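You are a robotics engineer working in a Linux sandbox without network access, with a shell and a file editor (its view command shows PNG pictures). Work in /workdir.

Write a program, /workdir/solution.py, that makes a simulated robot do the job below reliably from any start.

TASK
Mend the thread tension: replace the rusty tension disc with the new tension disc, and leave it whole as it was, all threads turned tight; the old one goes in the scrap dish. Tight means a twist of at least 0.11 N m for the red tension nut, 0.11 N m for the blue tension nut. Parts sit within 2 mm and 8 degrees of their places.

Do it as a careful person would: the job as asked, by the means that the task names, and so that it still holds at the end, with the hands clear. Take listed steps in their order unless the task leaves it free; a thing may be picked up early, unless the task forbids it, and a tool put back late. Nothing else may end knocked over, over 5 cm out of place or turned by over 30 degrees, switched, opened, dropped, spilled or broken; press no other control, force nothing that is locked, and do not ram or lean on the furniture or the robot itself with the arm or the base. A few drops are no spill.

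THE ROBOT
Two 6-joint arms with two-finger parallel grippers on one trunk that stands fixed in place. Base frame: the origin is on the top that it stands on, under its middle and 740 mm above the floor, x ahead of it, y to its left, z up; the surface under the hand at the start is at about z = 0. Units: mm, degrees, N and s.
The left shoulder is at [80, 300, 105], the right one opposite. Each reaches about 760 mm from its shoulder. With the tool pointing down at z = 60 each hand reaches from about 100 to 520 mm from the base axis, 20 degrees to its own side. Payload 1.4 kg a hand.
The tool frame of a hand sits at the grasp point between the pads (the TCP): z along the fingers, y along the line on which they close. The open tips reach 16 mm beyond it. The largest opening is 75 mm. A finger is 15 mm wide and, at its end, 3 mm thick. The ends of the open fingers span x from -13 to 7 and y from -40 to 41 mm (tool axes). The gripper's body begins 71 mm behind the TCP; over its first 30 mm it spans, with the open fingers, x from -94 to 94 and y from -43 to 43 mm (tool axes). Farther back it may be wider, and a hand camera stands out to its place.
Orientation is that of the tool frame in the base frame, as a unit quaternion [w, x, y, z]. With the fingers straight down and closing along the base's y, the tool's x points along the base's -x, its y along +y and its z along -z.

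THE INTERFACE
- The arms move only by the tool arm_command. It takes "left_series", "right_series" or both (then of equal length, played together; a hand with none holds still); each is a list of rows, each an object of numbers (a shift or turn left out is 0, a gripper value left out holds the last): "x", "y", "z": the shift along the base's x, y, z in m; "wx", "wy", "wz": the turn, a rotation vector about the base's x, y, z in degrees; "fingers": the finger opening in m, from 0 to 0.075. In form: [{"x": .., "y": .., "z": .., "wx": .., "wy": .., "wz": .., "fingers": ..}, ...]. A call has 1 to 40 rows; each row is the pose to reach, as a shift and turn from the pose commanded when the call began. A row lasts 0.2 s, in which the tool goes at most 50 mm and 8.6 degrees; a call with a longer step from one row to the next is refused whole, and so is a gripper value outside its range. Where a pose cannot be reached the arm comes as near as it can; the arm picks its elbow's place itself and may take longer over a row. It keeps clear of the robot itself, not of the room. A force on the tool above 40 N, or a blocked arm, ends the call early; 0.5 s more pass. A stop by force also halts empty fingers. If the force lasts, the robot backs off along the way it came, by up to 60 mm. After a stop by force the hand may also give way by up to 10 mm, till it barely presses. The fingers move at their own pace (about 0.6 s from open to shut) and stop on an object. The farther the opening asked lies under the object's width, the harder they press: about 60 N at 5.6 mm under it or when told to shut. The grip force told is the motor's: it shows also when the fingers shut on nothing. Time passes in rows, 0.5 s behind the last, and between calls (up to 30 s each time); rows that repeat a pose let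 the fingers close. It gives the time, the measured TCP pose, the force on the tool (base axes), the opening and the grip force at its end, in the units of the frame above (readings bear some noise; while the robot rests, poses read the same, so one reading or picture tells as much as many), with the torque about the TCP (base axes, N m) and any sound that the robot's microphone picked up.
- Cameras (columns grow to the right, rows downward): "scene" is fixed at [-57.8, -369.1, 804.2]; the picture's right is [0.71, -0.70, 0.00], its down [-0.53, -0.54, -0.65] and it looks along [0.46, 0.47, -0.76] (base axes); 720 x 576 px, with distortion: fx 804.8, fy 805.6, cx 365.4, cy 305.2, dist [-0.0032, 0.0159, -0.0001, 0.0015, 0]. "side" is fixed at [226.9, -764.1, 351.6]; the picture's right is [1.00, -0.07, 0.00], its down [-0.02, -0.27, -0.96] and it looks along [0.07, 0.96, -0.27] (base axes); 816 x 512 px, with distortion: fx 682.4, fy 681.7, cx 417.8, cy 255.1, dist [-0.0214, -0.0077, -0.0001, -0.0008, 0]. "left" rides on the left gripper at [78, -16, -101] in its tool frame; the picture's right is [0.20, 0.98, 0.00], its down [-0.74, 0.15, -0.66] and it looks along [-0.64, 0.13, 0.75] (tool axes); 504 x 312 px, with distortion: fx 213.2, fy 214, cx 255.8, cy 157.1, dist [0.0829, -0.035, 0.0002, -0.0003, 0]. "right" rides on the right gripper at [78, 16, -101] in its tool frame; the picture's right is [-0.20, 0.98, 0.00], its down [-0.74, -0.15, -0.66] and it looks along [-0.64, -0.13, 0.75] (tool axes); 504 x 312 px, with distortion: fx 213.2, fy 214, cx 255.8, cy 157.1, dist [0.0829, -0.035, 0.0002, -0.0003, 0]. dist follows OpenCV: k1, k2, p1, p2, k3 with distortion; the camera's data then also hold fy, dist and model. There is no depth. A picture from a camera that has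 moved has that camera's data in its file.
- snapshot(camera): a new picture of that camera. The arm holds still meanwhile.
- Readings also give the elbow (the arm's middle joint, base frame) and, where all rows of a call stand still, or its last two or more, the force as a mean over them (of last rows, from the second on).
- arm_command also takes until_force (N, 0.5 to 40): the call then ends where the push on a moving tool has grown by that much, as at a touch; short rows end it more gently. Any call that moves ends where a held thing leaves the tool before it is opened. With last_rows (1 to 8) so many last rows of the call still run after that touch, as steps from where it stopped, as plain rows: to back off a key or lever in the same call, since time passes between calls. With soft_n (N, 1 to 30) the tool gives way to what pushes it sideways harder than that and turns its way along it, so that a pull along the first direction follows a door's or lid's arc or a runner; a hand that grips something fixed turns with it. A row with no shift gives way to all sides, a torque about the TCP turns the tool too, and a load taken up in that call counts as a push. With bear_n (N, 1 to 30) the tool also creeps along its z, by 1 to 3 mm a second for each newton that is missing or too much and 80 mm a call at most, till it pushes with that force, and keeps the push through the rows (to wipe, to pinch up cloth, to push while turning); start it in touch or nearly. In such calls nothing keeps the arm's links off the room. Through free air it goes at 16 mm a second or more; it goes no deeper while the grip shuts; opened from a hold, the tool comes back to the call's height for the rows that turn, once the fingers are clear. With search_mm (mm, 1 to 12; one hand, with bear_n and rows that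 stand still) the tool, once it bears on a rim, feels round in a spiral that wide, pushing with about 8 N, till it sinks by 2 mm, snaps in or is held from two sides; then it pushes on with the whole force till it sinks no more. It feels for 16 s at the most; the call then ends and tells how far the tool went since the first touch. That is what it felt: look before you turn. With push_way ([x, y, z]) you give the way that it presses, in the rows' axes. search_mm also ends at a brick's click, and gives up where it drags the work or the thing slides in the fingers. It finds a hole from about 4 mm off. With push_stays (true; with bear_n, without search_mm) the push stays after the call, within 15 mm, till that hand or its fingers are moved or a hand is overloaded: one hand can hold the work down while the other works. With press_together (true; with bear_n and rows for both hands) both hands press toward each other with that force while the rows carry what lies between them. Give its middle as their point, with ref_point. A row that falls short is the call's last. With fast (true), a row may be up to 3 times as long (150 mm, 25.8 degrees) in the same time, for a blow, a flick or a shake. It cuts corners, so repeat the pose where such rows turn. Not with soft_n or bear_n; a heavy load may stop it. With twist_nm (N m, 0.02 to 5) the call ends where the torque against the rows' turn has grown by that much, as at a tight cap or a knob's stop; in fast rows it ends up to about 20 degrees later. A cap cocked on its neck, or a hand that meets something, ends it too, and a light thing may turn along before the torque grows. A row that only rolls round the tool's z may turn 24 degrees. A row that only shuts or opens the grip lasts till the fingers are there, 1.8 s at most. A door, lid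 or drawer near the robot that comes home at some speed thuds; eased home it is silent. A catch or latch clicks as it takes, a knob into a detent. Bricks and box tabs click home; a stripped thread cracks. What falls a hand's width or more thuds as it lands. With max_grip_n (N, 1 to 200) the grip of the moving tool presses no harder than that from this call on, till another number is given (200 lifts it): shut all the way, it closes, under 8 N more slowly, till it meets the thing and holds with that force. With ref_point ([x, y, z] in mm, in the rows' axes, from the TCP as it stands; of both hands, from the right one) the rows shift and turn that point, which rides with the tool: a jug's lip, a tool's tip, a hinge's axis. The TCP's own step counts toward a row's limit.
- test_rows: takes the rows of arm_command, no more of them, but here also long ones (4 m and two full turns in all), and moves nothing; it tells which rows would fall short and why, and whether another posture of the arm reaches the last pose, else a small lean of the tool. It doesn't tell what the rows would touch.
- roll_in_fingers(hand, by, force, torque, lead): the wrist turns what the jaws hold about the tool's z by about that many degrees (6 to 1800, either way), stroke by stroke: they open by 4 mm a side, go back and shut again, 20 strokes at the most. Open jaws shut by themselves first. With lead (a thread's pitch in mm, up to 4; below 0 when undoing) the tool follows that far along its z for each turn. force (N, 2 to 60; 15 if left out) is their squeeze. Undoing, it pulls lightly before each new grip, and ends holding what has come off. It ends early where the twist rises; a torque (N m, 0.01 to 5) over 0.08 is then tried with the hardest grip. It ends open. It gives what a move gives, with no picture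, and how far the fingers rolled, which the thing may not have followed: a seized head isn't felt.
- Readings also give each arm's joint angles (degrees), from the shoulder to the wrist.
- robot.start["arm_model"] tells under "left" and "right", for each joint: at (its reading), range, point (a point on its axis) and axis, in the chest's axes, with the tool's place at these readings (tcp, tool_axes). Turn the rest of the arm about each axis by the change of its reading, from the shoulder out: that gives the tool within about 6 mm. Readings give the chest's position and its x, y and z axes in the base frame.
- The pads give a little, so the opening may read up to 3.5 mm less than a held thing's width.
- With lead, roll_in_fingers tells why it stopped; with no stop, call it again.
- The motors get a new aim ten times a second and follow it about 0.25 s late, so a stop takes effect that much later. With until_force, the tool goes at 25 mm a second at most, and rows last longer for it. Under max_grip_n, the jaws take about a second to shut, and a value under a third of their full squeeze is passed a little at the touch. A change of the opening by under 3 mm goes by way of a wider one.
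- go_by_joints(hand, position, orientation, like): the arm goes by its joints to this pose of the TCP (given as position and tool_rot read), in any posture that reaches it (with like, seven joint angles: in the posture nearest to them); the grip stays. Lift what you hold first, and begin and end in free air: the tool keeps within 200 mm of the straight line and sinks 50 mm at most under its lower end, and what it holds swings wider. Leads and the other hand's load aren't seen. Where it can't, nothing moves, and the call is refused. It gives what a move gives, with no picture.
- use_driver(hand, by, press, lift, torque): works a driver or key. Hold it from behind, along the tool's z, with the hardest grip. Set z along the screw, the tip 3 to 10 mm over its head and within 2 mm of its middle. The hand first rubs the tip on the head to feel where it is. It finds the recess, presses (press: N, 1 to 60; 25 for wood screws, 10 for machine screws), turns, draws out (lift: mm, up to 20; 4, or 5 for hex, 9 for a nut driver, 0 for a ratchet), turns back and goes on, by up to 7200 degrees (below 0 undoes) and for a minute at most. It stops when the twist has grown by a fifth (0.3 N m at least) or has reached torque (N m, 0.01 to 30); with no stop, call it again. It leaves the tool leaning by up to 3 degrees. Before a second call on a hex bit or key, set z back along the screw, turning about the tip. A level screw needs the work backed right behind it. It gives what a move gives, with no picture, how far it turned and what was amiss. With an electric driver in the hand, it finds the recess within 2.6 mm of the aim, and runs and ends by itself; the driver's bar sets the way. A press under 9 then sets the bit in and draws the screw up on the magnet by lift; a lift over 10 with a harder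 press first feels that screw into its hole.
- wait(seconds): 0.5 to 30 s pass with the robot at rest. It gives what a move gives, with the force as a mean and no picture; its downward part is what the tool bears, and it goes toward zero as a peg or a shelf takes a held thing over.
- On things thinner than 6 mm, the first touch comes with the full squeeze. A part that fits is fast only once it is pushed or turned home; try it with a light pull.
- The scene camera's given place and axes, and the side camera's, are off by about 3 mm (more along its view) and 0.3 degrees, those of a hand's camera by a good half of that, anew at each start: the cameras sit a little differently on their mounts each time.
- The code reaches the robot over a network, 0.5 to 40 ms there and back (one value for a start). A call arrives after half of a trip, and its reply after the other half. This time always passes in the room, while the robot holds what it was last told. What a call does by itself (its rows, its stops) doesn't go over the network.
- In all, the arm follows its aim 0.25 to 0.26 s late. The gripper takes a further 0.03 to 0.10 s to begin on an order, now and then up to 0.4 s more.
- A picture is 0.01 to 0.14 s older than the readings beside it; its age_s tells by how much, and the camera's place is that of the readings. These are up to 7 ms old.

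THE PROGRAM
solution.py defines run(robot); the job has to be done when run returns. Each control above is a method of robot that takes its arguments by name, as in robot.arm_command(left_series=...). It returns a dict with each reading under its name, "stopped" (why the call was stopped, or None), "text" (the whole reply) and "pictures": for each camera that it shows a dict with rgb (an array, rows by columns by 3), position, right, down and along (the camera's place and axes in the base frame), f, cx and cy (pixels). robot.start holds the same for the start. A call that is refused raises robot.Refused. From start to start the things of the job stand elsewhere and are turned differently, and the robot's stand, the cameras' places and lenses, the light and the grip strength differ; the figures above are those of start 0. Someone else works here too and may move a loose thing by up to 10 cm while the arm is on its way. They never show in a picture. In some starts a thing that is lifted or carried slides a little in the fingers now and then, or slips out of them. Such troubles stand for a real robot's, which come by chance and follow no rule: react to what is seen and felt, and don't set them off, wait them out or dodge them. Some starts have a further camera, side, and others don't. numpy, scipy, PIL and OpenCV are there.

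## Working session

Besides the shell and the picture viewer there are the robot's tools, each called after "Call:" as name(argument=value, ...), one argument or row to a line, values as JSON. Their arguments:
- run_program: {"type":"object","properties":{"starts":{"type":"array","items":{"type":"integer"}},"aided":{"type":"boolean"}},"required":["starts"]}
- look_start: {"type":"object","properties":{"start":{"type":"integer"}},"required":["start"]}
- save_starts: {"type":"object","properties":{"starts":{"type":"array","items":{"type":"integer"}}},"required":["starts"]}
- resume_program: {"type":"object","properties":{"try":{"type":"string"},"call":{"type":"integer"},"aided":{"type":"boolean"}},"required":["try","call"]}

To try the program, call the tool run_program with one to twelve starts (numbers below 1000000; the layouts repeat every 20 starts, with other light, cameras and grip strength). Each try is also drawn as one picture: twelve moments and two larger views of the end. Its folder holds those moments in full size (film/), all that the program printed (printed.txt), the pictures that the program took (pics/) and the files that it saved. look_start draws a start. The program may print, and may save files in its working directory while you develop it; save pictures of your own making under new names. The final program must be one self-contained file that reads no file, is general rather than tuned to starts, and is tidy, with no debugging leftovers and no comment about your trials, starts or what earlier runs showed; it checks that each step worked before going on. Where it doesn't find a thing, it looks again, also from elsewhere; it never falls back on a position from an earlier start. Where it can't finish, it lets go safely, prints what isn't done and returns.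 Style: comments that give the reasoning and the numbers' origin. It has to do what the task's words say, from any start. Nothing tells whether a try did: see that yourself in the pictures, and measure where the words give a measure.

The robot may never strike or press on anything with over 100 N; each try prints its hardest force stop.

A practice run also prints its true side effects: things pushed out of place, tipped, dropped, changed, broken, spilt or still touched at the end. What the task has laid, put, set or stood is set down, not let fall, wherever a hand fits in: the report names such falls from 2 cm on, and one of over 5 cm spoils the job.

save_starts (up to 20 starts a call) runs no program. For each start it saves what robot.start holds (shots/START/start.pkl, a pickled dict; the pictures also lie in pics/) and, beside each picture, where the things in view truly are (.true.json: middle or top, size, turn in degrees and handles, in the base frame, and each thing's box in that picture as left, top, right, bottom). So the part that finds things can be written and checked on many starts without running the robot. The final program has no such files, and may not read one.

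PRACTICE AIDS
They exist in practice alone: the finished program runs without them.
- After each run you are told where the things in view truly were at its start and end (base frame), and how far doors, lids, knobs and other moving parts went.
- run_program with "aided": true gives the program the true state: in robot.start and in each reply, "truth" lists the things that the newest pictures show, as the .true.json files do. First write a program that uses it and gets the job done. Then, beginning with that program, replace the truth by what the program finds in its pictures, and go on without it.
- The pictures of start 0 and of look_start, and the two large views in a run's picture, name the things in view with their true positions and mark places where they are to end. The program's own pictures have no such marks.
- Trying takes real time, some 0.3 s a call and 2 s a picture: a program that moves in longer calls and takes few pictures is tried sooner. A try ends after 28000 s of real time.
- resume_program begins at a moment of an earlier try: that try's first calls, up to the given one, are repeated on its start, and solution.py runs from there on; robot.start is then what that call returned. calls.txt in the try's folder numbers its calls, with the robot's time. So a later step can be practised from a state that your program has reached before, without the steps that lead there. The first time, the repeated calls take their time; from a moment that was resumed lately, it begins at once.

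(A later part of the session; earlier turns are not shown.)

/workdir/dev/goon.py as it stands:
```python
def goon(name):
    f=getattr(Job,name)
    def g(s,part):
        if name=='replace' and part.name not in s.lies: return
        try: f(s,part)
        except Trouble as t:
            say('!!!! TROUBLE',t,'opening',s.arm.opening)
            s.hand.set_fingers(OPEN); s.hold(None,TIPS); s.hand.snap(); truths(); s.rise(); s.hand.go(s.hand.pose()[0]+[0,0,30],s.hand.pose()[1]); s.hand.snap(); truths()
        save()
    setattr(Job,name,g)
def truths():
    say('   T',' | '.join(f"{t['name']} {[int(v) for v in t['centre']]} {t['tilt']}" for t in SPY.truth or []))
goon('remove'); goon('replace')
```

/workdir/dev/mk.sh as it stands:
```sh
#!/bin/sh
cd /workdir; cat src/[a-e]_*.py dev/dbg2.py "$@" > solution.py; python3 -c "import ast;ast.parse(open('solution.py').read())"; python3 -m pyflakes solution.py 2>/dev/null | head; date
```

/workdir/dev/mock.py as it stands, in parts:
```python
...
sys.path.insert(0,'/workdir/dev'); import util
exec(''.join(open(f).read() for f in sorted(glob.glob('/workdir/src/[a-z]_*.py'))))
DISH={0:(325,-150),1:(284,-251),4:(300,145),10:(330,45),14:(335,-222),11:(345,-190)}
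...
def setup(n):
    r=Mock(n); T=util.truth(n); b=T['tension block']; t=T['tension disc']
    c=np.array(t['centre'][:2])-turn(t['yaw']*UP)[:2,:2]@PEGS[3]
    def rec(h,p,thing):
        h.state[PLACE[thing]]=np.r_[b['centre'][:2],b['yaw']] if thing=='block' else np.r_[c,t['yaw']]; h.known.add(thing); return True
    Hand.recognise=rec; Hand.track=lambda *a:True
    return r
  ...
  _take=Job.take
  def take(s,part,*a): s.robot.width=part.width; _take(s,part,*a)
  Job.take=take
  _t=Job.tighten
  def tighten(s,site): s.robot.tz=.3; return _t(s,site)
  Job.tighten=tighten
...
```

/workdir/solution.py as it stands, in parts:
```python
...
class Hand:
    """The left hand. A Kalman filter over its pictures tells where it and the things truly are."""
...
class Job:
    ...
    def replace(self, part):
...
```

Call:
run_program(
  starts=[38,1,40,41,42,43,44,45,46,47,54,58],
  aided=true,
)

```text
start 38: the program ran to its end; ended at 3 s after 4 calls; force stops 0; side effects: none; picture: runs/025_start38/film.png
truly, at the start (base frame, mm): tension block middle [150.0, 63.0, 52.0], turned -90.0 degrees; felt pad middle [150.0, 108.0, 54.0], turned -90.0 degrees; tension disc middle [178.0, 248.0, 22.0], turned -85.0 degrees; tension disc middle [150.0, 108.0, 61.0], turned -90.0 degrees; felt pad middle [150.0, 108.0, 65.0], turned -90.0 degrees; spring cup middle [150.0, 108.0, 70.0], turned -90.0 degrees; cone spring middle [150.0, 108.0, 79.0], turned -90.0 degrees; stop washer middle [150.0, 108.0, 90.0], turned -90.0 degrees; felt pad middle [150.0, 18.0, 54.0], turned -90.0 degrees; tension disc middle [150.0, 18.0, 58.0], turned -90.0 degrees; tension disc middle [150.0, 18.0, 61.0], turned -90.0 degrees; felt pad middle [150.0, 18.0,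 65.0], turned -90.0 degrees; spring cup middle [150.0, 18.0, 71.0], turned -90.0 degrees; cone spring middle [150.0, 18.0, 79.0], turned -90.0 degrees; stop washer middle [150.0, 18.0, 90.0], turned -90.0 degrees; red tension nut middle [150.0, 108.0, 100.0], turned -90.0 degrees
truly, at the end (base frame, mm): tension block middle [150.0, 63.0, 52.0], turned -90.0 degrees; felt pad middle [150.0, 108.0, 54.0], turned -90.0 degrees; tension disc middle [178.0, 248.0, 22.0], turned -85.0 degrees; tension disc middle [150.0, 108.0, 61.0], turned -90.0 degrees; felt pad middle [150.0, 108.0, 65.0], turned -90.0 degrees; spring cup middle [150.0, 108.0, 70.0], turned -90.0 degrees; cone spring middle [150.0, 108.0, 79.0], turned -90.0 degrees; stop washer middle [150.0, 108.0, 90.0], turned -90.0 degrees; felt pad middle [150.0, 18.0, 54.0], turned -90.0 degrees; tension disc middle [150.0, 18.0, 58.0], turned -90.0 degrees; tension disc middle [150.0, 18.0, 61.0], turned -90.0 degrees; felt pad middle [150.0, 18.0, 65.0], turned -90.0 degrees; spring cup middle [150.0, 18.0, 71.0], turned -90.0 degrees; cone spring middle [150.0, 18.0, 79.0], turned -90.0 degrees; stop washer middle [150.0, 18.0, 90.0], turned -90.0 degrees; red tension nut middle [150.0, 108.0, 100.0], turned -90.0 degrees
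Traceback (most recent call last):
  File "solution.py", line 1240, in run
    try: _run(robot)
         ~~~~^^^^^^^
  File "solution.py", line 1151, in run
    job.run()
    ~~~~~~~^^
  File "solution.py", line 1130, in run
    hand.track(hand.snap(), "fingers")
    ~~~~~~~~~~^^^^^^^^^^^^^^^^^^^^^^^^
  File "solution.py", line 680, in track
    share, points, state, covariance = self.fit(picture, thing, self.state, self.covariance, (7, 4, 2, 2))
                                       ~~~~~~~~^^^^^^^^^^^^^^^^^^^^^^^^^^^^^^^^^^^^^^^^^^^^^^^^^^^^^^^^^^^
  File "solution.py", line 1180, in fit
    if r[0]<.72 or length(d)>3.5 or r[1]<60: say(f'     fit {thing} share {r[0]:.2f} n {r[1]} shift',d)
                                    ^^^^^^^
ValueError: The truth value of an array with more than one element is ambiguous. Use a.any() or a.all()
[4 3s] real 5 in calls 5

start 1: the program ran to its end; ended at 3 s after 4 calls; force stops 0; side effects: none; picture: runs/025_start1/film.png
truly, at the start (base frame, mm): tension block middle [241.0, -49.0, 52.0], turned -73.0 degrees; felt pad middle [227.0, -6.0, 54.0], turned -73.0 degrees; tension disc middle [225.0, 142.0, 22.0], turned -87.0 degrees; tension disc middle [227.0, -6.0, 61.0], turned -73.0 degrees; felt pad middle [227.0, -6.0, 65.0], turned -73.0 degrees; spring cup middle [227.0, -6.0, 70.0], turned -73.0 degrees; cone spring middle [227.0, -6.0, 79.0], turned -73.0 degrees; stop washer middle [227.0, -6.0, 90.0], turned -73.0 degrees; felt pad middle [254.0, -92.0, 54.0], turned -73.0 degrees; tension disc middle [254.0, -92.0, 58.0], turned -73.0 degrees; tension disc middle [254.0, -92.0, 61.0], turned -73.0 degrees; felt pad middle [254.0, -92.0, 65.0], turned -73.0 degrees; spring cup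 middle [254.0, -92.0, 71.0], turned -73.0 degrees; cone spring middle [254.0, -92.0, 79.0], turned -73.0 degrees; stop washer middle [254.0, -92.0, 90.0], turned -73.0 degrees; red tension nut middle [227.0, -6.0, 100.0], turned -73.0 degrees
truly, at the end (base frame, mm): tension block middle [241.0, -49.0, 52.0], turned -73.0 degrees; felt pad middle [227.0, -6.0, 54.0], turned -73.0 degrees; tension disc middle [225.0, 142.0, 22.0], turned -87.0 degrees; tension disc middle [227.0, -6.0, 61.0], turned -73.0 degrees; felt pad middle [227.0, -6.0, 65.0], turned -73.0 degrees; spring cup middle [227.0, -6.0, 70.0], turned -73.0 degrees; cone spring middle [227.0, -6.0, 79.0], turned -73.0 degrees; stop washer middle [227.0, -6.0, 90.0], turned -73.0 degrees; felt pad middle [254.0, -92.0, 54.0], turned -73.0 degrees; tension disc middle [254.0, -92.0, 58.0], turned -73.0 degrees; tension disc middle [254.0, -92.0, 61.0], turned -73.0 degrees; felt pad middle [254.0, -92.0, 65.0], turned -73.0 degrees; spring cup middle [254.0, -92.0, 71.0], turned -73.0 degrees; cone spring middle [254.0, -92.0, 79.0], turned -73.0 degrees; stop washer middle [254.0, -92.0, 90.0], turned -73.0 degrees; red tension nut middle [227.0, -6.0, 100.0], turned -73.0 degrees
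Traceback (most recent call last):
  File "solution.py", line 1240, in run
    try: _run(robot)
         ~~~~^^^^^^^
  File "solution.py", line 1151, in run
    job.run()
    ~~~~~~~^^
  File "solution.py", line 1130, in run
    hand.track(hand.snap(), "fingers")
    ~~~~~~~~~~^^^^^^^^^^^^^^^^^^^^^^^^
  File "solution.py", line 680, in track
    share, points, state, covariance = self.fit(picture, thing, self.state, self.covariance, (7, 4, 2, 2))
                                       ~~~~~~~~^^^^^^^^^^^^^^^^^^^^^^^^^^^^^^^^^^^^^^^^^^^^^^^^^^^^^^^^^^^
  File "solution.py", line 1180, in fit
    if r[0]<.72 or length(d)>3.5 or r[1]<60: say(f'     fit {thing} share {r[0]:.2f} n {r[1]} shift',d)
                                    ^^^^^^^
ValueError: The truth value of an array with more than one element is ambiguous. Use a.any() or a.all()
[4 3s] real 4 in calls 4

start 40: the program ran to its end; ended at 3 s after 4 calls; force stops 0; side effects: none; picture: runs/025_start40/film.png
truly, at the start (base frame, mm): tension block middle [340.0, 38.0, 52.0], turned -90.0 degrees; felt pad middle [341.0, 83.0, 54.0], turned -90.0 degrees; tension disc middle [287.0, 213.0, 22.0], turned -90.0 degrees; tension disc middle [341.0, 83.0, 61.0], turned -90.0 degrees; felt pad middle [341.0, 83.0, 65.0], turned -90.0 degrees; spring cup middle [341.0, 83.0, 70.0], turned -90.0 degrees; cone spring middle [341.0, 83.0, 79.0], turned -90.0 degrees; stop washer middle [341.0, 83.0, 90.0], turned -90.0 degrees; felt pad middle [340.0, -7.0, 54.0], turned -90.0 degrees; tension disc middle [340.0, -7.0, 58.0], turned -90.0 degrees; tension disc middle [340.0, -7.0, 61.0], turned -90.0 degrees; felt pad middle [340.0, -7.0, 65.0], turned -90.0 degrees; spring cup middle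 [340.0, -7.0, 71.0], turned -90.0 degrees; cone spring middle [340.0, -7.0, 79.0], turned -90.0 degrees; stop washer middle [340.0, -7.0, 90.0], turned -90.0 degrees; red tension nut middle [341.0, 83.0, 100.0], turned -90.0 degrees
truly, at the end (base frame, mm): tension block middle [340.0, 38.0, 52.0], turned -90.0 degrees; felt pad middle [341.0, 83.0, 54.0], turned -90.0 degrees; tension disc middle [287.0, 213.0, 22.0], turned -90.0 degrees; tension disc middle [341.0, 83.0, 61.0], turned -90.0 degrees; felt pad middle [341.0, 83.0, 65.0], turned -90.0 degrees; spring cup middle [341.0, 83.0, 70.0], turned -90.0 degrees; cone spring middle [341.0, 83.0, 79.0], turned -90.0 degrees; stop washer middle [341.0, 83.0, 90.0], turned -90.0 degrees; felt pad middle [340.0, -7.0, 54.0], turned -90.0 degrees; tension disc middle [340.0, -7.0, 58.0], turned -90.0 degrees; tension disc middle [340.0, -7.0, 61.0], turned -90.0 degrees; felt pad middle [340.0, -7.0, 65.0], turned -90.0 degrees; spring cup middle [340.0, -7.0, 71.0], turned -90.0 degrees; cone spring middle [340.0, -7.0, 79.0], turned -90.0 degrees; stop washer middle [340.0, -7.0, 90.0], turned -90.0 degrees; red tension nut middle [341.0, 83.0, 100.0], turned -90.0 degrees
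Traceback (most recent call last):
  File "solution.py", line 1240, in run
    try: _run(robot)
         ~~~~^^^^^^^
  File "solution.py", line 1151, in run
    job.run()
    ~~~~~~~^^
  File "solution.py", line 1130, in run
    hand.track(hand.snap(), "fingers")
    ~~~~~~~~~~^^^^^^^^^^^^^^^^^^^^^^^^
  File "solution.py", line 680, in track
    share, points, state, covariance = self.fit(picture, thing, self.state, self.covariance, (7, 4, 2, 2))
                                       ~~~~~~~~^^^^^^^^^^^^^^^^^^^^^^^^^^^^^^^^^^^^^^^^^^^^^^^^^^^^^^^^^^^
  File "solution.py", line 1180, in fit
    if r[0]<.72 or length(d)>3.5 or r[1]<60: say(f'     fit {thing} share {r[0]:.2f} n {r[1]} shift',d)
                                    ^^^^^^^
ValueError: The truth value of an array with more than one element is ambiguous. Use a.any() or a.all()
[4 3s] real 6 in calls 6

start 41: the program ran to its end; ended at 3 s after 4 calls; force stops 0; side effects: none; picture: runs/025_start41/film.png
truly, at the start (base frame, mm): tension block middle [241.0, -49.0, 52.0], turned -73.0 degrees; felt pad middle [227.0, -6.0, 54.0], turned -73.0 degrees; tension disc middle [225.0, 142.0, 22.0], turned -87.0 degrees; tension disc middle [227.0, -6.0, 61.0], turned -73.0 degrees; felt pad middle [227.0, -6.0, 65.0], turned -73.0 degrees; spring cup middle [227.0, -6.0, 70.0], turned -73.0 degrees; cone spring middle [227.0, -6.0, 79.0], turned -73.0 degrees; stop washer middle [227.0, -6.0, 90.0], turned -73.0 degrees; felt pad middle [254.0, -92.0, 54.0], turned -73.0 degrees; tension disc middle [254.0, -92.0, 58.0], turned -73.0 degrees; tension disc middle [254.0, -92.0, 61.0], turned -73.0 degrees; felt pad middle [254.0, -92.0, 65.0], turned -73.0 degrees; spring cup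 middle [254.0, -92.0, 71.0], turned -73.0 degrees; cone spring middle [254.0, -92.0, 79.0], turned -73.0 degrees; stop washer middle [254.0, -92.0, 90.0], turned -73.0 degrees; red tension nut middle [227.0, -6.0, 100.0], turned -73.0 degrees
truly, at the end (base frame, mm): tension block middle [241.0, -49.0, 52.0], turned -73.0 degrees; felt pad middle [227.0, -6.0, 54.0], turned -73.0 degrees; tension disc middle [225.0, 142.0, 22.0], turned -87.0 degrees; tension disc middle [227.0, -6.0, 61.0], turned -73.0 degrees; felt pad middle [227.0, -6.0, 65.0], turned -73.0 degrees; spring cup middle [227.0, -6.0, 70.0], turned -73.0 degrees; cone spring middle [227.0, -6.0, 79.0], turned -73.0 degrees; stop washer middle [227.0, -6.0, 90.0], turned -73.0 degrees; felt pad middle [254.0, -92.0, 54.0], turned -73.0 degrees; tension disc middle [254.0, -92.0, 58.0], turned -73.0 degrees; tension disc middle [254.0, -92.0, 61.0], turned -73.0 degrees; felt pad middle [254.0, -92.0, 65.0], turned -73.0 degrees; spring cup middle [254.0, -92.0, 71.0], turned -73.0 degrees; cone spring middle [254.0, -92.0, 79.0], turned -73.0 degrees; stop washer middle [254.0, -92.0, 90.0], turned -73.0 degrees; red tension nut middle [227.0, -6.0, 100.0], turned -73.0 degrees
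Traceback (most recent call last):
  File "solution.py", line 1240, in run
    try: _run(robot)
         ~~~~^^^^^^^
  File "solution.py", line 1151, in run
    job.run()
    ~~~~~~~^^
  File "solution.py", line 1130, in run
    hand.track(hand.snap(), "fingers")
    ~~~~~~~~~~^^^^^^^^^^^^^^^^^^^^^^^^
  File "solution.py", line 680, in track
    share, points, state, covariance = self.fit(picture, thing, self.state, self.covariance, (7, 4, 2, 2))
                                       ~~~~~~~~^^^^^^^^^^^^^^^^^^^^^^^^^^^^^^^^^^^^^^^^^^^^^^^^^^^^^^^^^^^
  File "solution.py", line 1180, in fit
    if r[0]<.72 or length(d)>3.5 or r[1]<60: say(f'     fit {thing} share {r[0]:.2f} n {r[1]} shift',d)
                                    ^^^^^^^
ValueError: The truth value of an array with more than one element is ambiguous. Use a.any() or a.all()
[4 3s] real 5 in calls 5

start 42: the program ran to its end; ended at 3 s after 4 calls; force stops 0; side effects: none; picture: runs/025_start42/film.png
truly, at the start (base frame, mm): tension block middle [297.0, 101.0, 52.0], turned -87.0 degrees; felt pad middle [294.0, 146.0, 54.0], turned -87.0 degrees; tension disc middle [296.0, 282.0, 22.0], turned -87.0 degrees; tension disc middle [294.0, 146.0, 61.0], turned -87.0 degrees; felt pad middle [294.0, 146.0, 65.0], turned -87.0 degrees; spring cup middle [294.0, 146.0, 70.0], turned -87.0 degrees; cone spring middle [294.0, 146.0, 79.0], turned -87.0 degrees; stop washer middle [294.0, 146.0, 90.0], turned -87.0 degrees; felt pad middle [300.0, 57.0, 54.0], turned -87.0 degrees; tension disc middle [300.0, 57.0, 58.0], turned -87.0 degrees; tension disc middle [300.0, 57.0, 61.0], turned -87.0 degrees; felt pad middle [300.0, 57.0, 65.0], turned -87.0 degrees; spring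 cup middle [300.0, 57.0, 71.0], turned -87.0 degrees; cone spring middle [300.0, 57.0, 79.0], turned -87.0 degrees; stop washer middle [300.0, 57.0, 90.0], turned -87.0 degrees; red tension nut middle [294.0, 146.0, 100.0], turned -87.0 degrees
truly, at the end (base frame, mm): tension block middle [297.0, 101.0, 52.0], turned -87.0 degrees; felt pad middle [294.0, 146.0, 54.0], turned -87.0 degrees; tension disc middle [296.0, 282.0, 22.0], turned -87.0 degrees; tension disc middle [294.0, 146.0, 61.0], turned -87.0 degrees; felt pad middle [294.0, 146.0, 65.0], turned -87.0 degrees; spring cup middle [294.0, 146.0, 70.0], turned -87.0 degrees; cone spring middle [294.0, 146.0, 79.0], turned -87.0 degrees; stop washer middle [294.0, 146.0, 90.0], turned -87.0 degrees; felt pad middle [300.0, 57.0, 54.0], turned -87.0 degrees; tension disc middle [300.0, 57.0, 58.0], turned -87.0 degrees; tension disc middle [300.0, 57.0, 61.0], turned -87.0 degrees; felt pad middle [300.0, 57.0, 65.0], turned -87.0 degrees; spring cup middle [300.0, 57.0, 71.0], turned -87.0 degrees; cone spring middle [300.0, 57.0, 79.0], turned -87.0 degrees; stop washer middle [300.0, 57.0, 90.0], turned -87.0 degrees; red tension nut middle [294.0, 146.0, 100.0], turned -87.0 degrees
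Traceback (most recent call last):
  File "solution.py", line 1240, in run
    try: _run(robot)
         ~~~~^^^^^^^
  File "solution.py", line 1151, in run
    job.run()
    ~~~~~~~^^
  File "solution.py", line 1130, in run
    hand.track(hand.snap(), "fingers")
    ~~~~~~~~~~^^^^^^^^^^^^^^^^^^^^^^^^
  File "solution.py", line 680, in track
    share, points, state, covariance = self.fit(picture, thing, self.state, self.covariance, (7, 4, 2, 2))
                                       ~~~~~~~~^^^^^^^^^^^^^^^^^^^^^^^^^^^^^^^^^^^^^^^^^^^^^^^^^^^^^^^^^^^
  File "solution.py", line 1180, in fit
    if r[0]<.72 or length(d)>3.5 or r[1]<60: say(f'     fit {thing} share {r[0]:.2f} n {r[1]} shift',d)
                                    ^^^^^^^
ValueError: The truth value of an array with more than one element is ambiguous. Use a.any() or a.all()
[4 3s] real 5 in calls 5

start 43: the program ran to its end; ended at 3 s after 4 calls; force stops 0; side effects: none; picture: runs/025_start43/film.png
truly, at the start (base frame, mm): tension block middle [125.0, 37.0, 52.0], turned -86.0 degrees; tension disc middle [164.0, 219.0, 22.0], turned -95.0 degrees; tension disc middle [121.0, 81.0, 61.0], turned -86.0 degrees; felt pad middle [121.0, 81.0, 65.0], turned -86.0 degrees; spring cup middle [121.0, 81.0, 70.0], turned -86.0 degrees; cone spring middle [121.0, 81.0, 79.0], turned -86.0 degrees; stop washer middle [121.0, 81.0, 90.0], turned -86.0 degrees; tension disc middle [128.0, -8.0, 58.0], turned -86.0 degrees; tension disc middle [128.0, -8.0, 61.0], turned -86.0 degrees; felt pad middle [128.0, -8.0, 65.0], turned -86.0 degrees; spring cup middle [128.0, -8.0, 71.0], turned -86.0 degrees; cone spring middle [128.0, -8.0, 79.0], turned -86.0 degrees; stop washer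 middle [128.0, -8.0, 90.0], turned -86.0 degrees; red tension nut middle [121.0, 81.0, 100.0], turned -86.0 degrees; blue tension nut middle [128.0, -8.0, 99.0], turned -86.0 degrees; rusty tension disc middle [121.0, 81.0, 58.0], turned -86.0 degrees
truly, at the end (base frame, mm): tension block middle [125.0, 37.0, 52.0], turned -86.0 degrees; tension disc middle [164.0, 219.0, 22.0], turned -95.0 degrees; tension disc middle [121.0, 81.0, 61.0], turned -86.0 degrees; felt pad middle [121.0, 81.0, 65.0], turned -86.0 degrees; spring cup middle [121.0, 81.0, 70.0], turned -86.0 degrees; cone spring middle [121.0, 81.0, 79.0], turned -86.0 degrees; stop washer middle [121.0, 81.0, 90.0], turned -86.0 degrees; tension disc middle [128.0, -8.0, 58.0], turned -86.0 degrees; tension disc middle [128.0, -8.0, 61.0], turned -86.0 degrees; felt pad middle [128.0, -8.0, 65.0], turned -86.0 degrees; spring cup middle [128.0, -8.0, 71.0], turned -86.0 degrees; cone spring middle [128.0, -8.0, 79.0], turned -86.0 degrees; stop washer middle [128.0, -8.0, 90.0], turned -86.0 degrees; red tension nut middle [121.0, 81.0, 100.0], turned -86.0 degrees; blue tension nut middle [128.0, -8.0, 99.0], turned -86.0 degrees; rusty tension disc middle [121.0, 81.0, 58.0], turned -86.0 degrees
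Traceback (most recent call last):
  File "solution.py", line 1240, in run
    try: _run(robot)
         ~~~~^^^^^^^
  File "solution.py", line 1151, in run
    job.run()
    ~~~~~~~^^
  File "solution.py", line 1130, in run
    hand.track(hand.snap(), "fingers")
    ~~~~~~~~~~^^^^^^^^^^^^^^^^^^^^^^^^
  File "solution.py", line 680, in track
    share, points, state, covariance = self.fit(picture, thing, self.state, self.covariance, (7, 4, 2, 2))
                                       ~~~~~~~~^^^^^^^^^^^^^^^^^^^^^^^^^^^^^^^^^^^^^^^^^^^^^^^^^^^^^^^^^^^
  File "solution.py", line 1180, in fit
    if r[0]<.72 or length(d)>3.5 or r[1]<60: say(f'     fit {thing} share {r[0]:.2f} n {r[1]} shift',d)
                                    ^^^^^^^
ValueError: The truth value of an array with more than one element is ambiguous. Use a.any() or a.all()
[4 3s] real 6 in calls 6

start 44: the program ran to its end; ended at 3 s after 4 calls; force stops 0; side effects: none; picture: runs/025_start44/film.png
truly, at the start (base frame, mm): tension block middle [142.0, 84.0, 52.0], turned -86.0 degrees; felt pad middle [139.0, 129.0, 54.0], turned -86.0 degrees; tension disc middle [175.0, 266.0, 22.0], turned -85.0 degrees; tension disc middle [139.0, 129.0, 61.0], turned -86.0 degrees; felt pad middle [139.0, 129.0, 65.0], turned -86.0 degrees; spring cup middle [139.0, 129.0, 70.0], turned -86.0 degrees; cone spring middle [139.0, 129.0, 79.0], turned -86.0 degrees; stop washer middle [139.0, 129.0, 90.0], turned -86.0 degrees; felt pad middle [145.0, 39.0, 54.0], turned -86.0 degrees; tension disc middle [145.0, 39.0, 58.0], turned -86.0 degrees; tension disc middle [145.0, 39.0, 61.0], turned -86.0 degrees; felt pad middle [145.0, 39.0, 65.0], turned -86.0 degrees; spring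 cup middle [145.0, 39.0, 71.0], turned -86.0 degrees; cone spring middle [145.0, 39.0, 79.0], turned -86.0 degrees; stop washer middle [145.0, 39.0, 90.0], turned -86.0 degrees; red tension nut middle [139.0, 129.0, 100.0], turned -86.0 degrees
truly, at the end (base frame, mm): tension block middle [142.0, 84.0, 52.0], turned -86.0 degrees; felt pad middle [139.0, 129.0, 54.0], turned -86.0 degrees; tension disc middle [175.0, 266.0, 22.0], turned -85.0 degrees; tension disc middle [139.0, 129.0, 61.0], turned -86.0 degrees; felt pad middle [139.0, 129.0, 65.0], turned -86.0 degrees; spring cup middle [139.0, 129.0, 70.0], turned -86.0 degrees; cone spring middle [139.0, 129.0, 79.0], turned -86.0 degrees; stop washer middle [139.0, 129.0, 90.0], turned -86.0 degrees; felt pad middle [145.0, 39.0, 54.0], turned -86.0 degrees; tension disc middle [145.0, 39.0, 58.0], turned -86.0 degrees; tension disc middle [145.0, 39.0, 61.0], turned -86.0 degrees; felt pad middle [145.0, 39.0, 65.0], turned -86.0 degrees; spring cup middle [145.0, 39.0, 71.0], turned -86.0 degrees; cone spring middle [145.0, 39.0, 79.0], turned -86.0 degrees; stop washer middle [145.0, 39.0, 90.0], turned -86.0 degrees; red tension nut middle [139.0, 129.0, 100.0], turned -86.0 degrees
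Traceback (most recent call last):
  File "solution.py", line 1240, in run
    try: _run(robot)
         ~~~~^^^^^^^
  File "solution.py", line 1151, in run
    job.run()
    ~~~~~~~^^
  File "solution.py", line 1130, in run
    hand.track(hand.snap(), "fingers")
    ~~~~~~~~~~^^^^^^^^^^^^^^^^^^^^^^^^
  File "solution.py", line 680, in track
    share, points, state, covariance = self.fit(picture, thing, self.state, self.covariance, (7, 4, 2, 2))
                                       ~~~~~~~~^^^^^^^^^^^^^^^^^^^^^^^^^^^^^^^^^^^^^^^^^^^^^^^^^^^^^^^^^^^
  File "solution.py", line 1180, in fit
    if r[0]<.72 or length(d)>3.5 or r[1]<60: say(f'     fit {thing} share {r[0]:.2f} n {r[1]} shift',d)
                                    ^^^^^^^
ValueError: The truth value of an array with more than one element is ambiguous. Use a.any() or a.all()
[4 3s] real 5 in calls 5

start 45: the program ran to its end; ended at 3 s after 4 calls; force stops 0; side effects: none; picture: runs/025_start45/film.png
truly, at the start (base frame, mm): tension block middle [240.0, 91.0, 52.0], turned -78.0 degrees; tension disc middle [225.0, 246.0, 22.0], turned -86.0 degrees; tension disc middle [230.0, 135.0, 61.0], turned -78.0 degrees; felt pad middle [230.0, 135.0, 65.0], turned -78.0 degrees; spring cup middle [230.0, 135.0, 70.0], turned -78.0 degrees; cone spring middle [230.0, 135.0, 79.0], turned -78.0 degrees; stop washer middle [230.0, 135.0, 90.0], turned -78.0 degrees; felt pad middle [250.0, 47.0, 54.0], turned -78.0 degrees; tension disc middle [250.0, 47.0, 58.0], turned -78.0 degrees; tension disc middle [250.0, 47.0, 61.0], turned -78.0 degrees; felt pad middle [250.0, 47.0, 65.0], turned -78.0 degrees; spring cup middle [250.0, 47.0, 71.0], turned -78.0 degrees; cone spring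 middle [250.0, 47.0, 79.0], turned -78.0 degrees; stop washer middle [250.0, 47.0, 90.0], turned -78.0 degrees; red tension nut middle [230.0, 135.0, 100.0], turned -78.0 degrees; blue tension nut middle [250.0, 47.0, 99.0], turned -78.0 degrees
truly, at the end (base frame, mm): tension block middle [240.0, 91.0, 52.0], turned -78.0 degrees; tension disc middle [225.0, 246.0, 22.0], turned -86.0 degrees; tension disc middle [230.0, 135.0, 61.0], turned -78.0 degrees; felt pad middle [230.0, 135.0, 65.0], turned -78.0 degrees; spring cup middle [230.0, 135.0, 70.0], turned -78.0 degrees; cone spring middle [230.0, 135.0, 79.0], turned -78.0 degrees; stop washer middle [230.0, 135.0, 90.0], turned -78.0 degrees; felt pad middle [250.0, 47.0, 54.0], turned -78.0 degrees; tension disc middle [250.0, 47.0, 58.0], turned -78.0 degrees; tension disc middle [250.0, 47.0, 61.0], turned -78.0 degrees; felt pad middle [250.0, 47.0, 65.0], turned -78.0 degrees; spring cup middle [250.0, 47.0, 71.0], turned -78.0 degrees; cone spring middle [250.0, 47.0, 79.0], turned -78.0 degrees; stop washer middle [250.0, 47.0, 90.0], turned -78.0 degrees; red tension nut middle [230.0, 135.0, 100.0], turned -78.0 degrees; blue tension nut middle [250.0, 47.0, 99.0], turned -78.0 degrees
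Traceback (most recent call last):
  File "solution.py", line 1240, in run
    try: _run(robot)
         ~~~~^^^^^^^
  File "solution.py", line 1151, in run
    job.run()
    ~~~~~~~^^
  File "solution.py", line 1130, in run
    hand.track(hand.snap(), "fingers")
    ~~~~~~~~~~^^^^^^^^^^^^^^^^^^^^^^^^
  File "solution.py", line 680, in track
    share, points, state, covariance = self.fit(picture, thing, self.state, self.covariance, (7, 4, 2, 2))
                                       ~~~~~~~~^^^^^^^^^^^^^^^^^^^^^^^^^^^^^^^^^^^^^^^^^^^^^^^^^^^^^^^^^^^
  File "solution.py", line 1180, in fit
    if r[0]<.72 or length(d)>3.5 or r[1]<60: say(f'     fit {thing} share {r[0]:.2f} n {r[1]} shift',d)
                                    ^^^^^^^
ValueError: The truth value of an array with more than one element is ambiguous. Use a.any() or a.all()
[4 3s] real 4 in calls 4

start 46: the program ran to its end; ended at 3 s after 4 calls; force stops 0; side effects: none; picture: runs/025_start46/film.png
truly, at the start (base frame, mm): tension block middle [300.0, 97.0, 52.0], turned -85.0 degrees; felt pad middle [295.0, 142.0, 54.0], turned -85.0 degrees; tension disc middle [228.0, 266.0, 22.0], turned -85.0 degrees; tension disc middle [295.0, 142.0, 61.0], turned -85.0 degrees; felt pad middle [295.0, 142.0, 65.0], turned -85.0 degrees; spring cup middle [295.0, 142.0, 70.0], turned -85.0 degrees; cone spring middle [295.0, 142.0, 79.0], turned -85.0 degrees; stop washer middle [295.0, 142.0, 90.0], turned -85.0 degrees; felt pad middle [304.0, 53.0, 54.0], turned -85.0 degrees; tension disc middle [304.0, 53.0, 58.0], turned -85.0 degrees; tension disc middle [304.0, 53.0, 61.0], turned -85.0 degrees; felt pad middle [304.0, 53.0, 65.0], turned -85.0 degrees; spring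 cup middle [304.0, 53.0, 71.0], turned -85.0 degrees; cone spring middle [304.0, 53.0, 79.0], turned -85.0 degrees; stop washer middle [304.0, 53.0, 90.0], turned -85.0 degrees; red tension nut middle [295.0, 142.0, 100.0], turned -85.0 degrees
truly, at the end (base frame, mm): tension block middle [300.0, 97.0, 52.0], turned -85.0 degrees; felt pad middle [295.0, 142.0, 54.0], turned -85.0 degrees; tension disc middle [228.0, 266.0, 22.0], turned -85.0 degrees; tension disc middle [295.0, 142.0, 61.0], turned -85.0 degrees; felt pad middle [295.0, 142.0, 65.0], turned -85.0 degrees; spring cup middle [295.0, 142.0, 70.0], turned -85.0 degrees; cone spring middle [295.0, 142.0, 79.0], turned -85.0 degrees; stop washer middle [295.0, 142.0, 90.0], turned -85.0 degrees; felt pad middle [304.0, 53.0, 54.0], turned -85.0 degrees; tension disc middle [304.0, 53.0, 58.0], turned -85.0 degrees; tension disc middle [304.0, 53.0, 61.0], turned -85.0 degrees; felt pad middle [304.0, 53.0, 65.0], turned -85.0 degrees; spring cup middle [304.0, 53.0, 71.0], turned -85.0 degrees; cone spring middle [304.0, 53.0, 79.0], turned -85.0 degrees; stop washer middle [304.0, 53.0, 90.0], turned -85.0 degrees; red tension nut middle [295.0, 142.0, 100.0], turned -85.0 degrees
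Traceback (most recent call last):
  File "solution.py", line 1240, in run
    try: _run(robot)
         ~~~~^^^^^^^
  File "solution.py", line 1151, in run
    job.run()
    ~~~~~~~^^
  File "solution.py", line 1130, in run
    hand.track(hand.snap(), "fingers")
    ~~~~~~~~~~^^^^^^^^^^^^^^^^^^^^^^^^
  File "solution.py", line 680, in track
    share, points, state, covariance = self.fit(picture, thing, self.state, self.covariance, (7, 4, 2, 2))
                                       ~~~~~~~~^^^^^^^^^^^^^^^^^^^^^^^^^^^^^^^^^^^^^^^^^^^^^^^^^^^^^^^^^^^
  File "solution.py", line 1180, in fit
    if r[0]<.72 or length(d)>3.5 or r[1]<60: say(f'     fit {thing} share {r[0]:.2f} n {r[1]} shift',d)
                                    ^^^^^^^
ValueError: The truth value of an array with more than one element is ambiguous. Use a.any() or a.all()
[4 3s] real 4 in calls 4

start 47: the program ran to its end; ended at 3 s after 4 calls; force stops 0; side effects: none; picture: runs/025_start47/film.png
truly, at the start (base frame, mm): tension block middle [217.0, 121.0, 52.0], turned -93.0 degrees; tension disc middle [267.0, 281.0, 22.0], turned -87.0 degrees; tension disc middle [220.0, 166.0, 61.0], turned -93.0 degrees; felt pad middle [220.0, 166.0, 65.0], turned -93.0 degrees; spring cup middle [220.0, 166.0, 70.0], turned -93.0 degrees; cone spring middle [220.0, 166.0, 79.0], turned -93.0 degrees; stop washer middle [220.0, 166.0, 90.0], turned -93.0 degrees; tension disc middle [215.0, 76.0, 58.0], turned -93.0 degrees; tension disc middle [215.0, 76.0, 61.0], turned -93.0 degrees; felt pad middle [215.0, 76.0, 65.0], turned -93.0 degrees; spring cup middle [215.0, 76.0, 71.0], turned -93.0 degrees; cone spring middle [215.0, 76.0, 79.0], turned -93.0 degrees; stop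 washer middle [215.0, 76.0, 90.0], turned -93.0 degrees; red tension nut middle [220.0, 166.0, 100.0], turned -93.0 degrees; blue tension nut middle [215.0, 76.0, 99.0], turned -93.0 degrees; rusty tension disc middle [220.0, 166.0, 58.0], turned -93.0 degrees
truly, at the end (base frame, mm): tension block middle [217.0, 121.0, 52.0], turned -93.0 degrees; tension disc middle [267.0, 281.0, 22.0], turned -87.0 degrees; tension disc middle [220.0, 166.0, 61.0], turned -93.0 degrees; felt pad middle [220.0, 166.0, 65.0], turned -93.0 degrees; spring cup middle [220.0, 166.0, 70.0], turned -93.0 degrees; cone spring middle [220.0, 166.0, 79.0], turned -93.0 degrees; stop washer middle [220.0, 166.0, 90.0], turned -93.0 degrees; tension disc middle [215.0, 76.0, 58.0], turned -93.0 degrees; tension disc middle [215.0, 76.0, 61.0], turned -93.0 degrees; felt pad middle [215.0, 76.0, 65.0], turned -93.0 degrees; spring cup middle [215.0, 76.0, 71.0], turned -93.0 degrees; cone spring middle [215.0, 76.0, 79.0], turned -93.0 degrees; stop washer middle [215.0, 76.0, 90.0], turned -93.0 degrees; red tension nut middle [220.0, 166.0, 100.0], turned -93.0 degrees; blue tension nut middle [215.0, 76.0, 99.0], turned -93.0 degrees; rusty tension disc middle [220.0, 166.0, 58.0], turned -93.0 degrees
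Traceback (most recent call last):
  File "solution.py", line 1240, in run
    try: _run(robot)
         ~~~~^^^^^^^
  File "solution.py", line 1151, in run
    job.run()
    ~~~~~~~^^
  File "solution.py", line 1130, in run
    hand.track(hand.snap(), "fingers")
    ~~~~~~~~~~^^^^^^^^^^^^^^^^^^^^^^^^
  File "solution.py", line 680, in track
    share, points, state, covariance = self.fit(picture, thing, self.state, self.covariance, (7, 4, 2, 2))
                                       ~~~~~~~~^^^^^^^^^^^^^^^^^^^^^^^^^^^^^^^^^^^^^^^^^^^^^^^^^^^^^^^^^^^
  File "solution.py", line 1180, in fit
    if r[0]<.72 or length(d)>3.5 or r[1]<60: say(f'     fit {thing} share {r[0]:.2f} n {r[1]} shift',d)
                                    ^^^^^^^
ValueError: The truth value of an array with more than one element is ambiguous. Use a.any() or a.all()
[4 3s] real 5 in calls 5

start 54: the program ran to its end; ended at 3 s after 4 calls; force stops 0; side effects: none; picture: runs/025_start54/film.png
truly, at the start (base frame, mm): tension block middle [257.0, 2.0, 52.0], turned -76.0 degrees; felt pad middle [247.0, 46.0, 54.0], turned -76.0 degrees; tension disc middle [282.0, 175.0, 22.0], turned -88.0 degrees; tension disc middle [247.0, 46.0, 61.0], turned -76.0 degrees; felt pad middle [247.0, 46.0, 65.0], turned -76.0 degrees; spring cup middle [247.0, 46.0, 70.0], turned -76.0 degrees; cone spring middle [247.0, 46.0, 79.0], turned -76.0 degrees; stop washer middle [247.0, 46.0, 90.0], turned -76.0 degrees; felt pad middle [268.0, -42.0, 54.0], turned -76.0 degrees; tension disc middle [268.0, -42.0, 58.0], turned -76.0 degrees; tension disc middle [268.0, -42.0, 61.0], turned -76.0 degrees; felt pad middle [268.0, -42.0, 65.0], turned -76.0 degrees; spring cup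 middle [268.0, -42.0, 71.0], turned -76.0 degrees; cone spring middle [268.0, -42.0, 79.0], turned -76.0 degrees; stop washer middle [268.0, -42.0, 90.0], turned -76.0 degrees; red tension nut middle [247.0, 46.0, 100.0], turned -76.0 degrees
truly, at the end (base frame, mm): tension block middle [257.0, 2.0, 52.0], turned -76.0 degrees; felt pad middle [247.0, 46.0, 54.0], turned -76.0 degrees; tension disc middle [282.0, 175.0, 22.0], turned -88.0 degrees; tension disc middle [247.0, 46.0, 61.0], turned -76.0 degrees; felt pad middle [247.0, 46.0, 65.0], turned -76.0 degrees; spring cup middle [247.0, 46.0, 70.0], turned -76.0 degrees; cone spring middle [247.0, 46.0, 79.0], turned -76.0 degrees; stop washer middle [247.0, 46.0, 90.0], turned -76.0 degrees; felt pad middle [268.0, -42.0, 54.0], turned -76.0 degrees; tension disc middle [268.0, -42.0, 58.0], turned -76.0 degrees; tension disc middle [268.0, -42.0, 61.0], turned -76.0 degrees; felt pad middle [268.0, -42.0, 65.0], turned -76.0 degrees; spring cup middle [268.0, -42.0, 71.0], turned -76.0 degrees; cone spring middle [268.0, -42.0, 79.0], turned -76.0 degrees; stop washer middle [268.0, -42.0, 90.0], turned -76.0 degrees; red tension nut middle [247.0, 46.0, 100.0], turned -76.0 degrees
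Traceback (most recent call last):
  File "solution.py", line 1240, in run
    try: _run(robot)
         ~~~~^^^^^^^
  File "solution.py", line 1151, in run
    job.run()
    ~~~~~~~^^
  File "solution.py", line 1130, in run
    hand.track(hand.snap(), "fingers")
    ~~~~~~~~~~^^^^^^^^^^^^^^^^^^^^^^^^
  File "solution.py", line 680, in track
    share, points, state, covariance = self.fit(picture, thing, self.state, self.covariance, (7, 4, 2, 2))
                                       ~~~~~~~~^^^^^^^^^^^^^^^^^^^^^^^^^^^^^^^^^^^^^^^^^^^^^^^^^^^^^^^^^^^
  File "solution.py", line 1180, in fit
    if r[0]<.72 or length(d)>3.5 or r[1]<60: say(f'     fit {thing} share {r[0]:.2f} n {r[1]} shift',d)
                                    ^^^^^^^
ValueError: The truth value of an array with more than one element is ambiguous. Use a.any() or a.all()
[4 3s] real 5 in calls 5

start 58: the program ran to its end; ended at 3 s after 4 calls; force stops 0; side effects: none; picture: runs/025_start58/film.png
truly, at the start (base frame, mm): tension block middle [150.0, 63.0, 52.0], turned -90.0 degrees; felt pad middle [150.0, 108.0, 54.0], turned -90.0 degrees; tension disc middle [178.0, 248.0, 22.0], turned -85.0 degrees; tension disc middle [150.0, 108.0, 61.0], turned -90.0 degrees; felt pad middle [150.0, 108.0, 65.0], turned -90.0 degrees; spring cup middle [150.0, 108.0, 70.0], turned -90.0 degrees; cone spring middle [150.0, 108.0, 79.0], turned -90.0 degrees; stop washer middle [150.0, 108.0, 90.0], turned -90.0 degrees; felt pad middle [150.0, 18.0, 54.0], turned -90.0 degrees; tension disc middle [150.0, 18.0, 58.0], turned -90.0 degrees; tension disc middle [150.0, 18.0, 61.0], turned -90.0 degrees; felt pad middle [150.0, 18.0, 65.0], turned -90.0 degrees; spring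 cup middle [150.0, 18.0, 71.0], turned -90.0 degrees; cone spring middle [150.0, 18.0, 79.0], turned -90.0 degrees; stop washer middle [150.0, 18.0, 90.0], turned -90.0 degrees; red tension nut middle [150.0, 108.0, 100.0], turned -90.0 degrees
truly, at the end (base frame, mm): tension block middle [150.0, 63.0, 52.0], turned -90.0 degrees; felt pad middle [150.0, 108.0, 54.0], turned -90.0 degrees; tension disc middle [178.0, 248.0, 22.0], turned -85.0 degrees; tension disc middle [150.0, 108.0, 61.0], turned -90.0 degrees; felt pad middle [150.0, 108.0, 65.0], turned -90.0 degrees; spring cup middle [150.0, 108.0, 70.0], turned -90.0 degrees; cone spring middle [150.0, 108.0, 79.0], turned -90.0 degrees; stop washer middle [150.0, 108.0, 90.0], turned -90.0 degrees; felt pad middle [150.0, 18.0, 54.0], turned -90.0 degrees; tension disc middle [150.0, 18.0, 58.0], turned -90.0 degrees; tension disc middle [150.0, 18.0, 61.0], turned -90.0 degrees; felt pad middle [150.0, 18.0, 65.0], turned -90.0 degrees; spring cup middle [150.0, 18.0, 71.0], turned -90.0 degrees; cone spring middle [150.0, 18.0, 79.0], turned -90.0 degrees; stop washer middle [150.0, 18.0, 90.0], turned -90.0 degrees; red tension nut middle [150.0, 108.0, 100.0], turned -90.0 degrees
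Traceback (most recent call last):
  File "solution.py", line 1240, in run
    try: _run(robot)
         ~~~~^^^^^^^
  File "solution.py", line 1151, in run
    job.run()
    ~~~~~~~^^
  File "solution.py", line 1130, in run
    hand.track(hand.snap(), "fingers")
    ~~~~~~~~~~^^^^^^^^^^^^^^^^^^^^^^^^
  File "solution.py", line 680, in track
    share, points, state, covariance = self.fit(picture, thing, self.state, self.covariance, (7, 4, 2, 2))
                                       ~~~~~~~~^^^^^^^^^^^^^^^^^^^^^^^^^^^^^^^^^^^^^^^^^^^^^^^^^^^^^^^^^^^
  File "solution.py", line 1180, in fit
    if r[0]<.72 or length(d)>3.5 or r[1]<60: say(f'     fit {thing} share {r[0]:.2f} n {r[1]} shift',d)
                                    ^^^^^^^
ValueError: The truth value of an array with more than one element is ambiguous. Use a.any() or a.all()
[4 3s] real 4 in calls 4
```

```bash
cd /workdir && sed -i 's/or r\[1\]<60: say(f.     fit {thing} share {r\[0\]:.2f} n {r\[1\]} shift.,d)/or len(r[1])<45: say(f"     fit {thing} share {r[0]:.2f} n {len(r[1])} shift",d)/' dev/dbg2.py && grep -n "share" dev/dbg2.py && cat > dev/smoke.py <<'E'
# runs the built solution.py against the kinematic mock, with a real fit on one logged picture
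import sys,os,pickle
src=open('/workdir/dev/mock.py').read()
src=src.replace("""exec(''.join(open(f).read() for f in sorted(glob.glob('/workdir/src/[a-z]_*.py'))))""","""import os; os.chdir('/tmp'); exec(open('/workdir/solution.py').read()); _rec,_trk=Hand.recognise,Hand.track""")
src=src.replace("_take=","_take0=").replace("_take(s","_take0(s").replace("_t=Job","_t0=Job").replace("_t(s,","_t0(s,")
src=src.replace("    Hand.recognise=rec; Hand.track=lambda *a:True","""    def trk(h,p,thing):
        if r.pics<4: s,c=h.state,h.covariance; _trk(h,p,thing); h.state,h.covariance=s,c
        return True
    Hand.recognise=rec; Hand.track=trk""")
exec(src)
E
dev/mk.sh dev/goon.py; python3 dev/smoke.py 3 2>&1 | tail; tail -3 /tmp/full.txt
```

```text
26:    if r[0]<.72 or length(d)>3.5 or len(r[1])<45: say(f"     fit {thing} share {r[0]:.2f} n {len(r[1])} shift",d)
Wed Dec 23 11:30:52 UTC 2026
[126 152s] !!!! TROUBLE the cup is not where it should be opening 42.0
[158 188s] !!!! TROUBLE the felt pad is not where it should be opening 42.0
[190 225s] !!!! TROUBLE the upper disc is not where it should be opening 42.0
[222 262s] !!!! TROUBLE the rusty disc is not where it should be opening 42.0
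[254 306s] !!!! TROUBLE the new disc is not where it should be opening 42.0
[336 475s] !!!! TROUBLE the red nut does not get tight opening 23.4
Not done: the blue nut does not get tight.
[406 537s] real 4 in calls 2

3 sim 537 calls 316 pics 90 cpu 4
[405 537s]      roll tips z 92.5 lag [-0.05  0.04 -0.01] tz 0 q6 35 lag 0.0 23.4 0
[406 537s]    >> snapshot ['']
[406 537s] real 4 in calls 2
```

```bash
cd /workdir && sed -i 's/s\.robot\.width=/getattr(s.robot,"r",s.robot).width=/; s/s\.robot\.tz=/getattr(s.robot,"r",s.robot).tz=/g' dev/mock.py && python3 dev/smoke.py 3 2>&1 | tail -5
```

```text
Done.
[273 412s] real 5 in calls 1

3 sim 412 calls 202 pics 71 cpu 5
```

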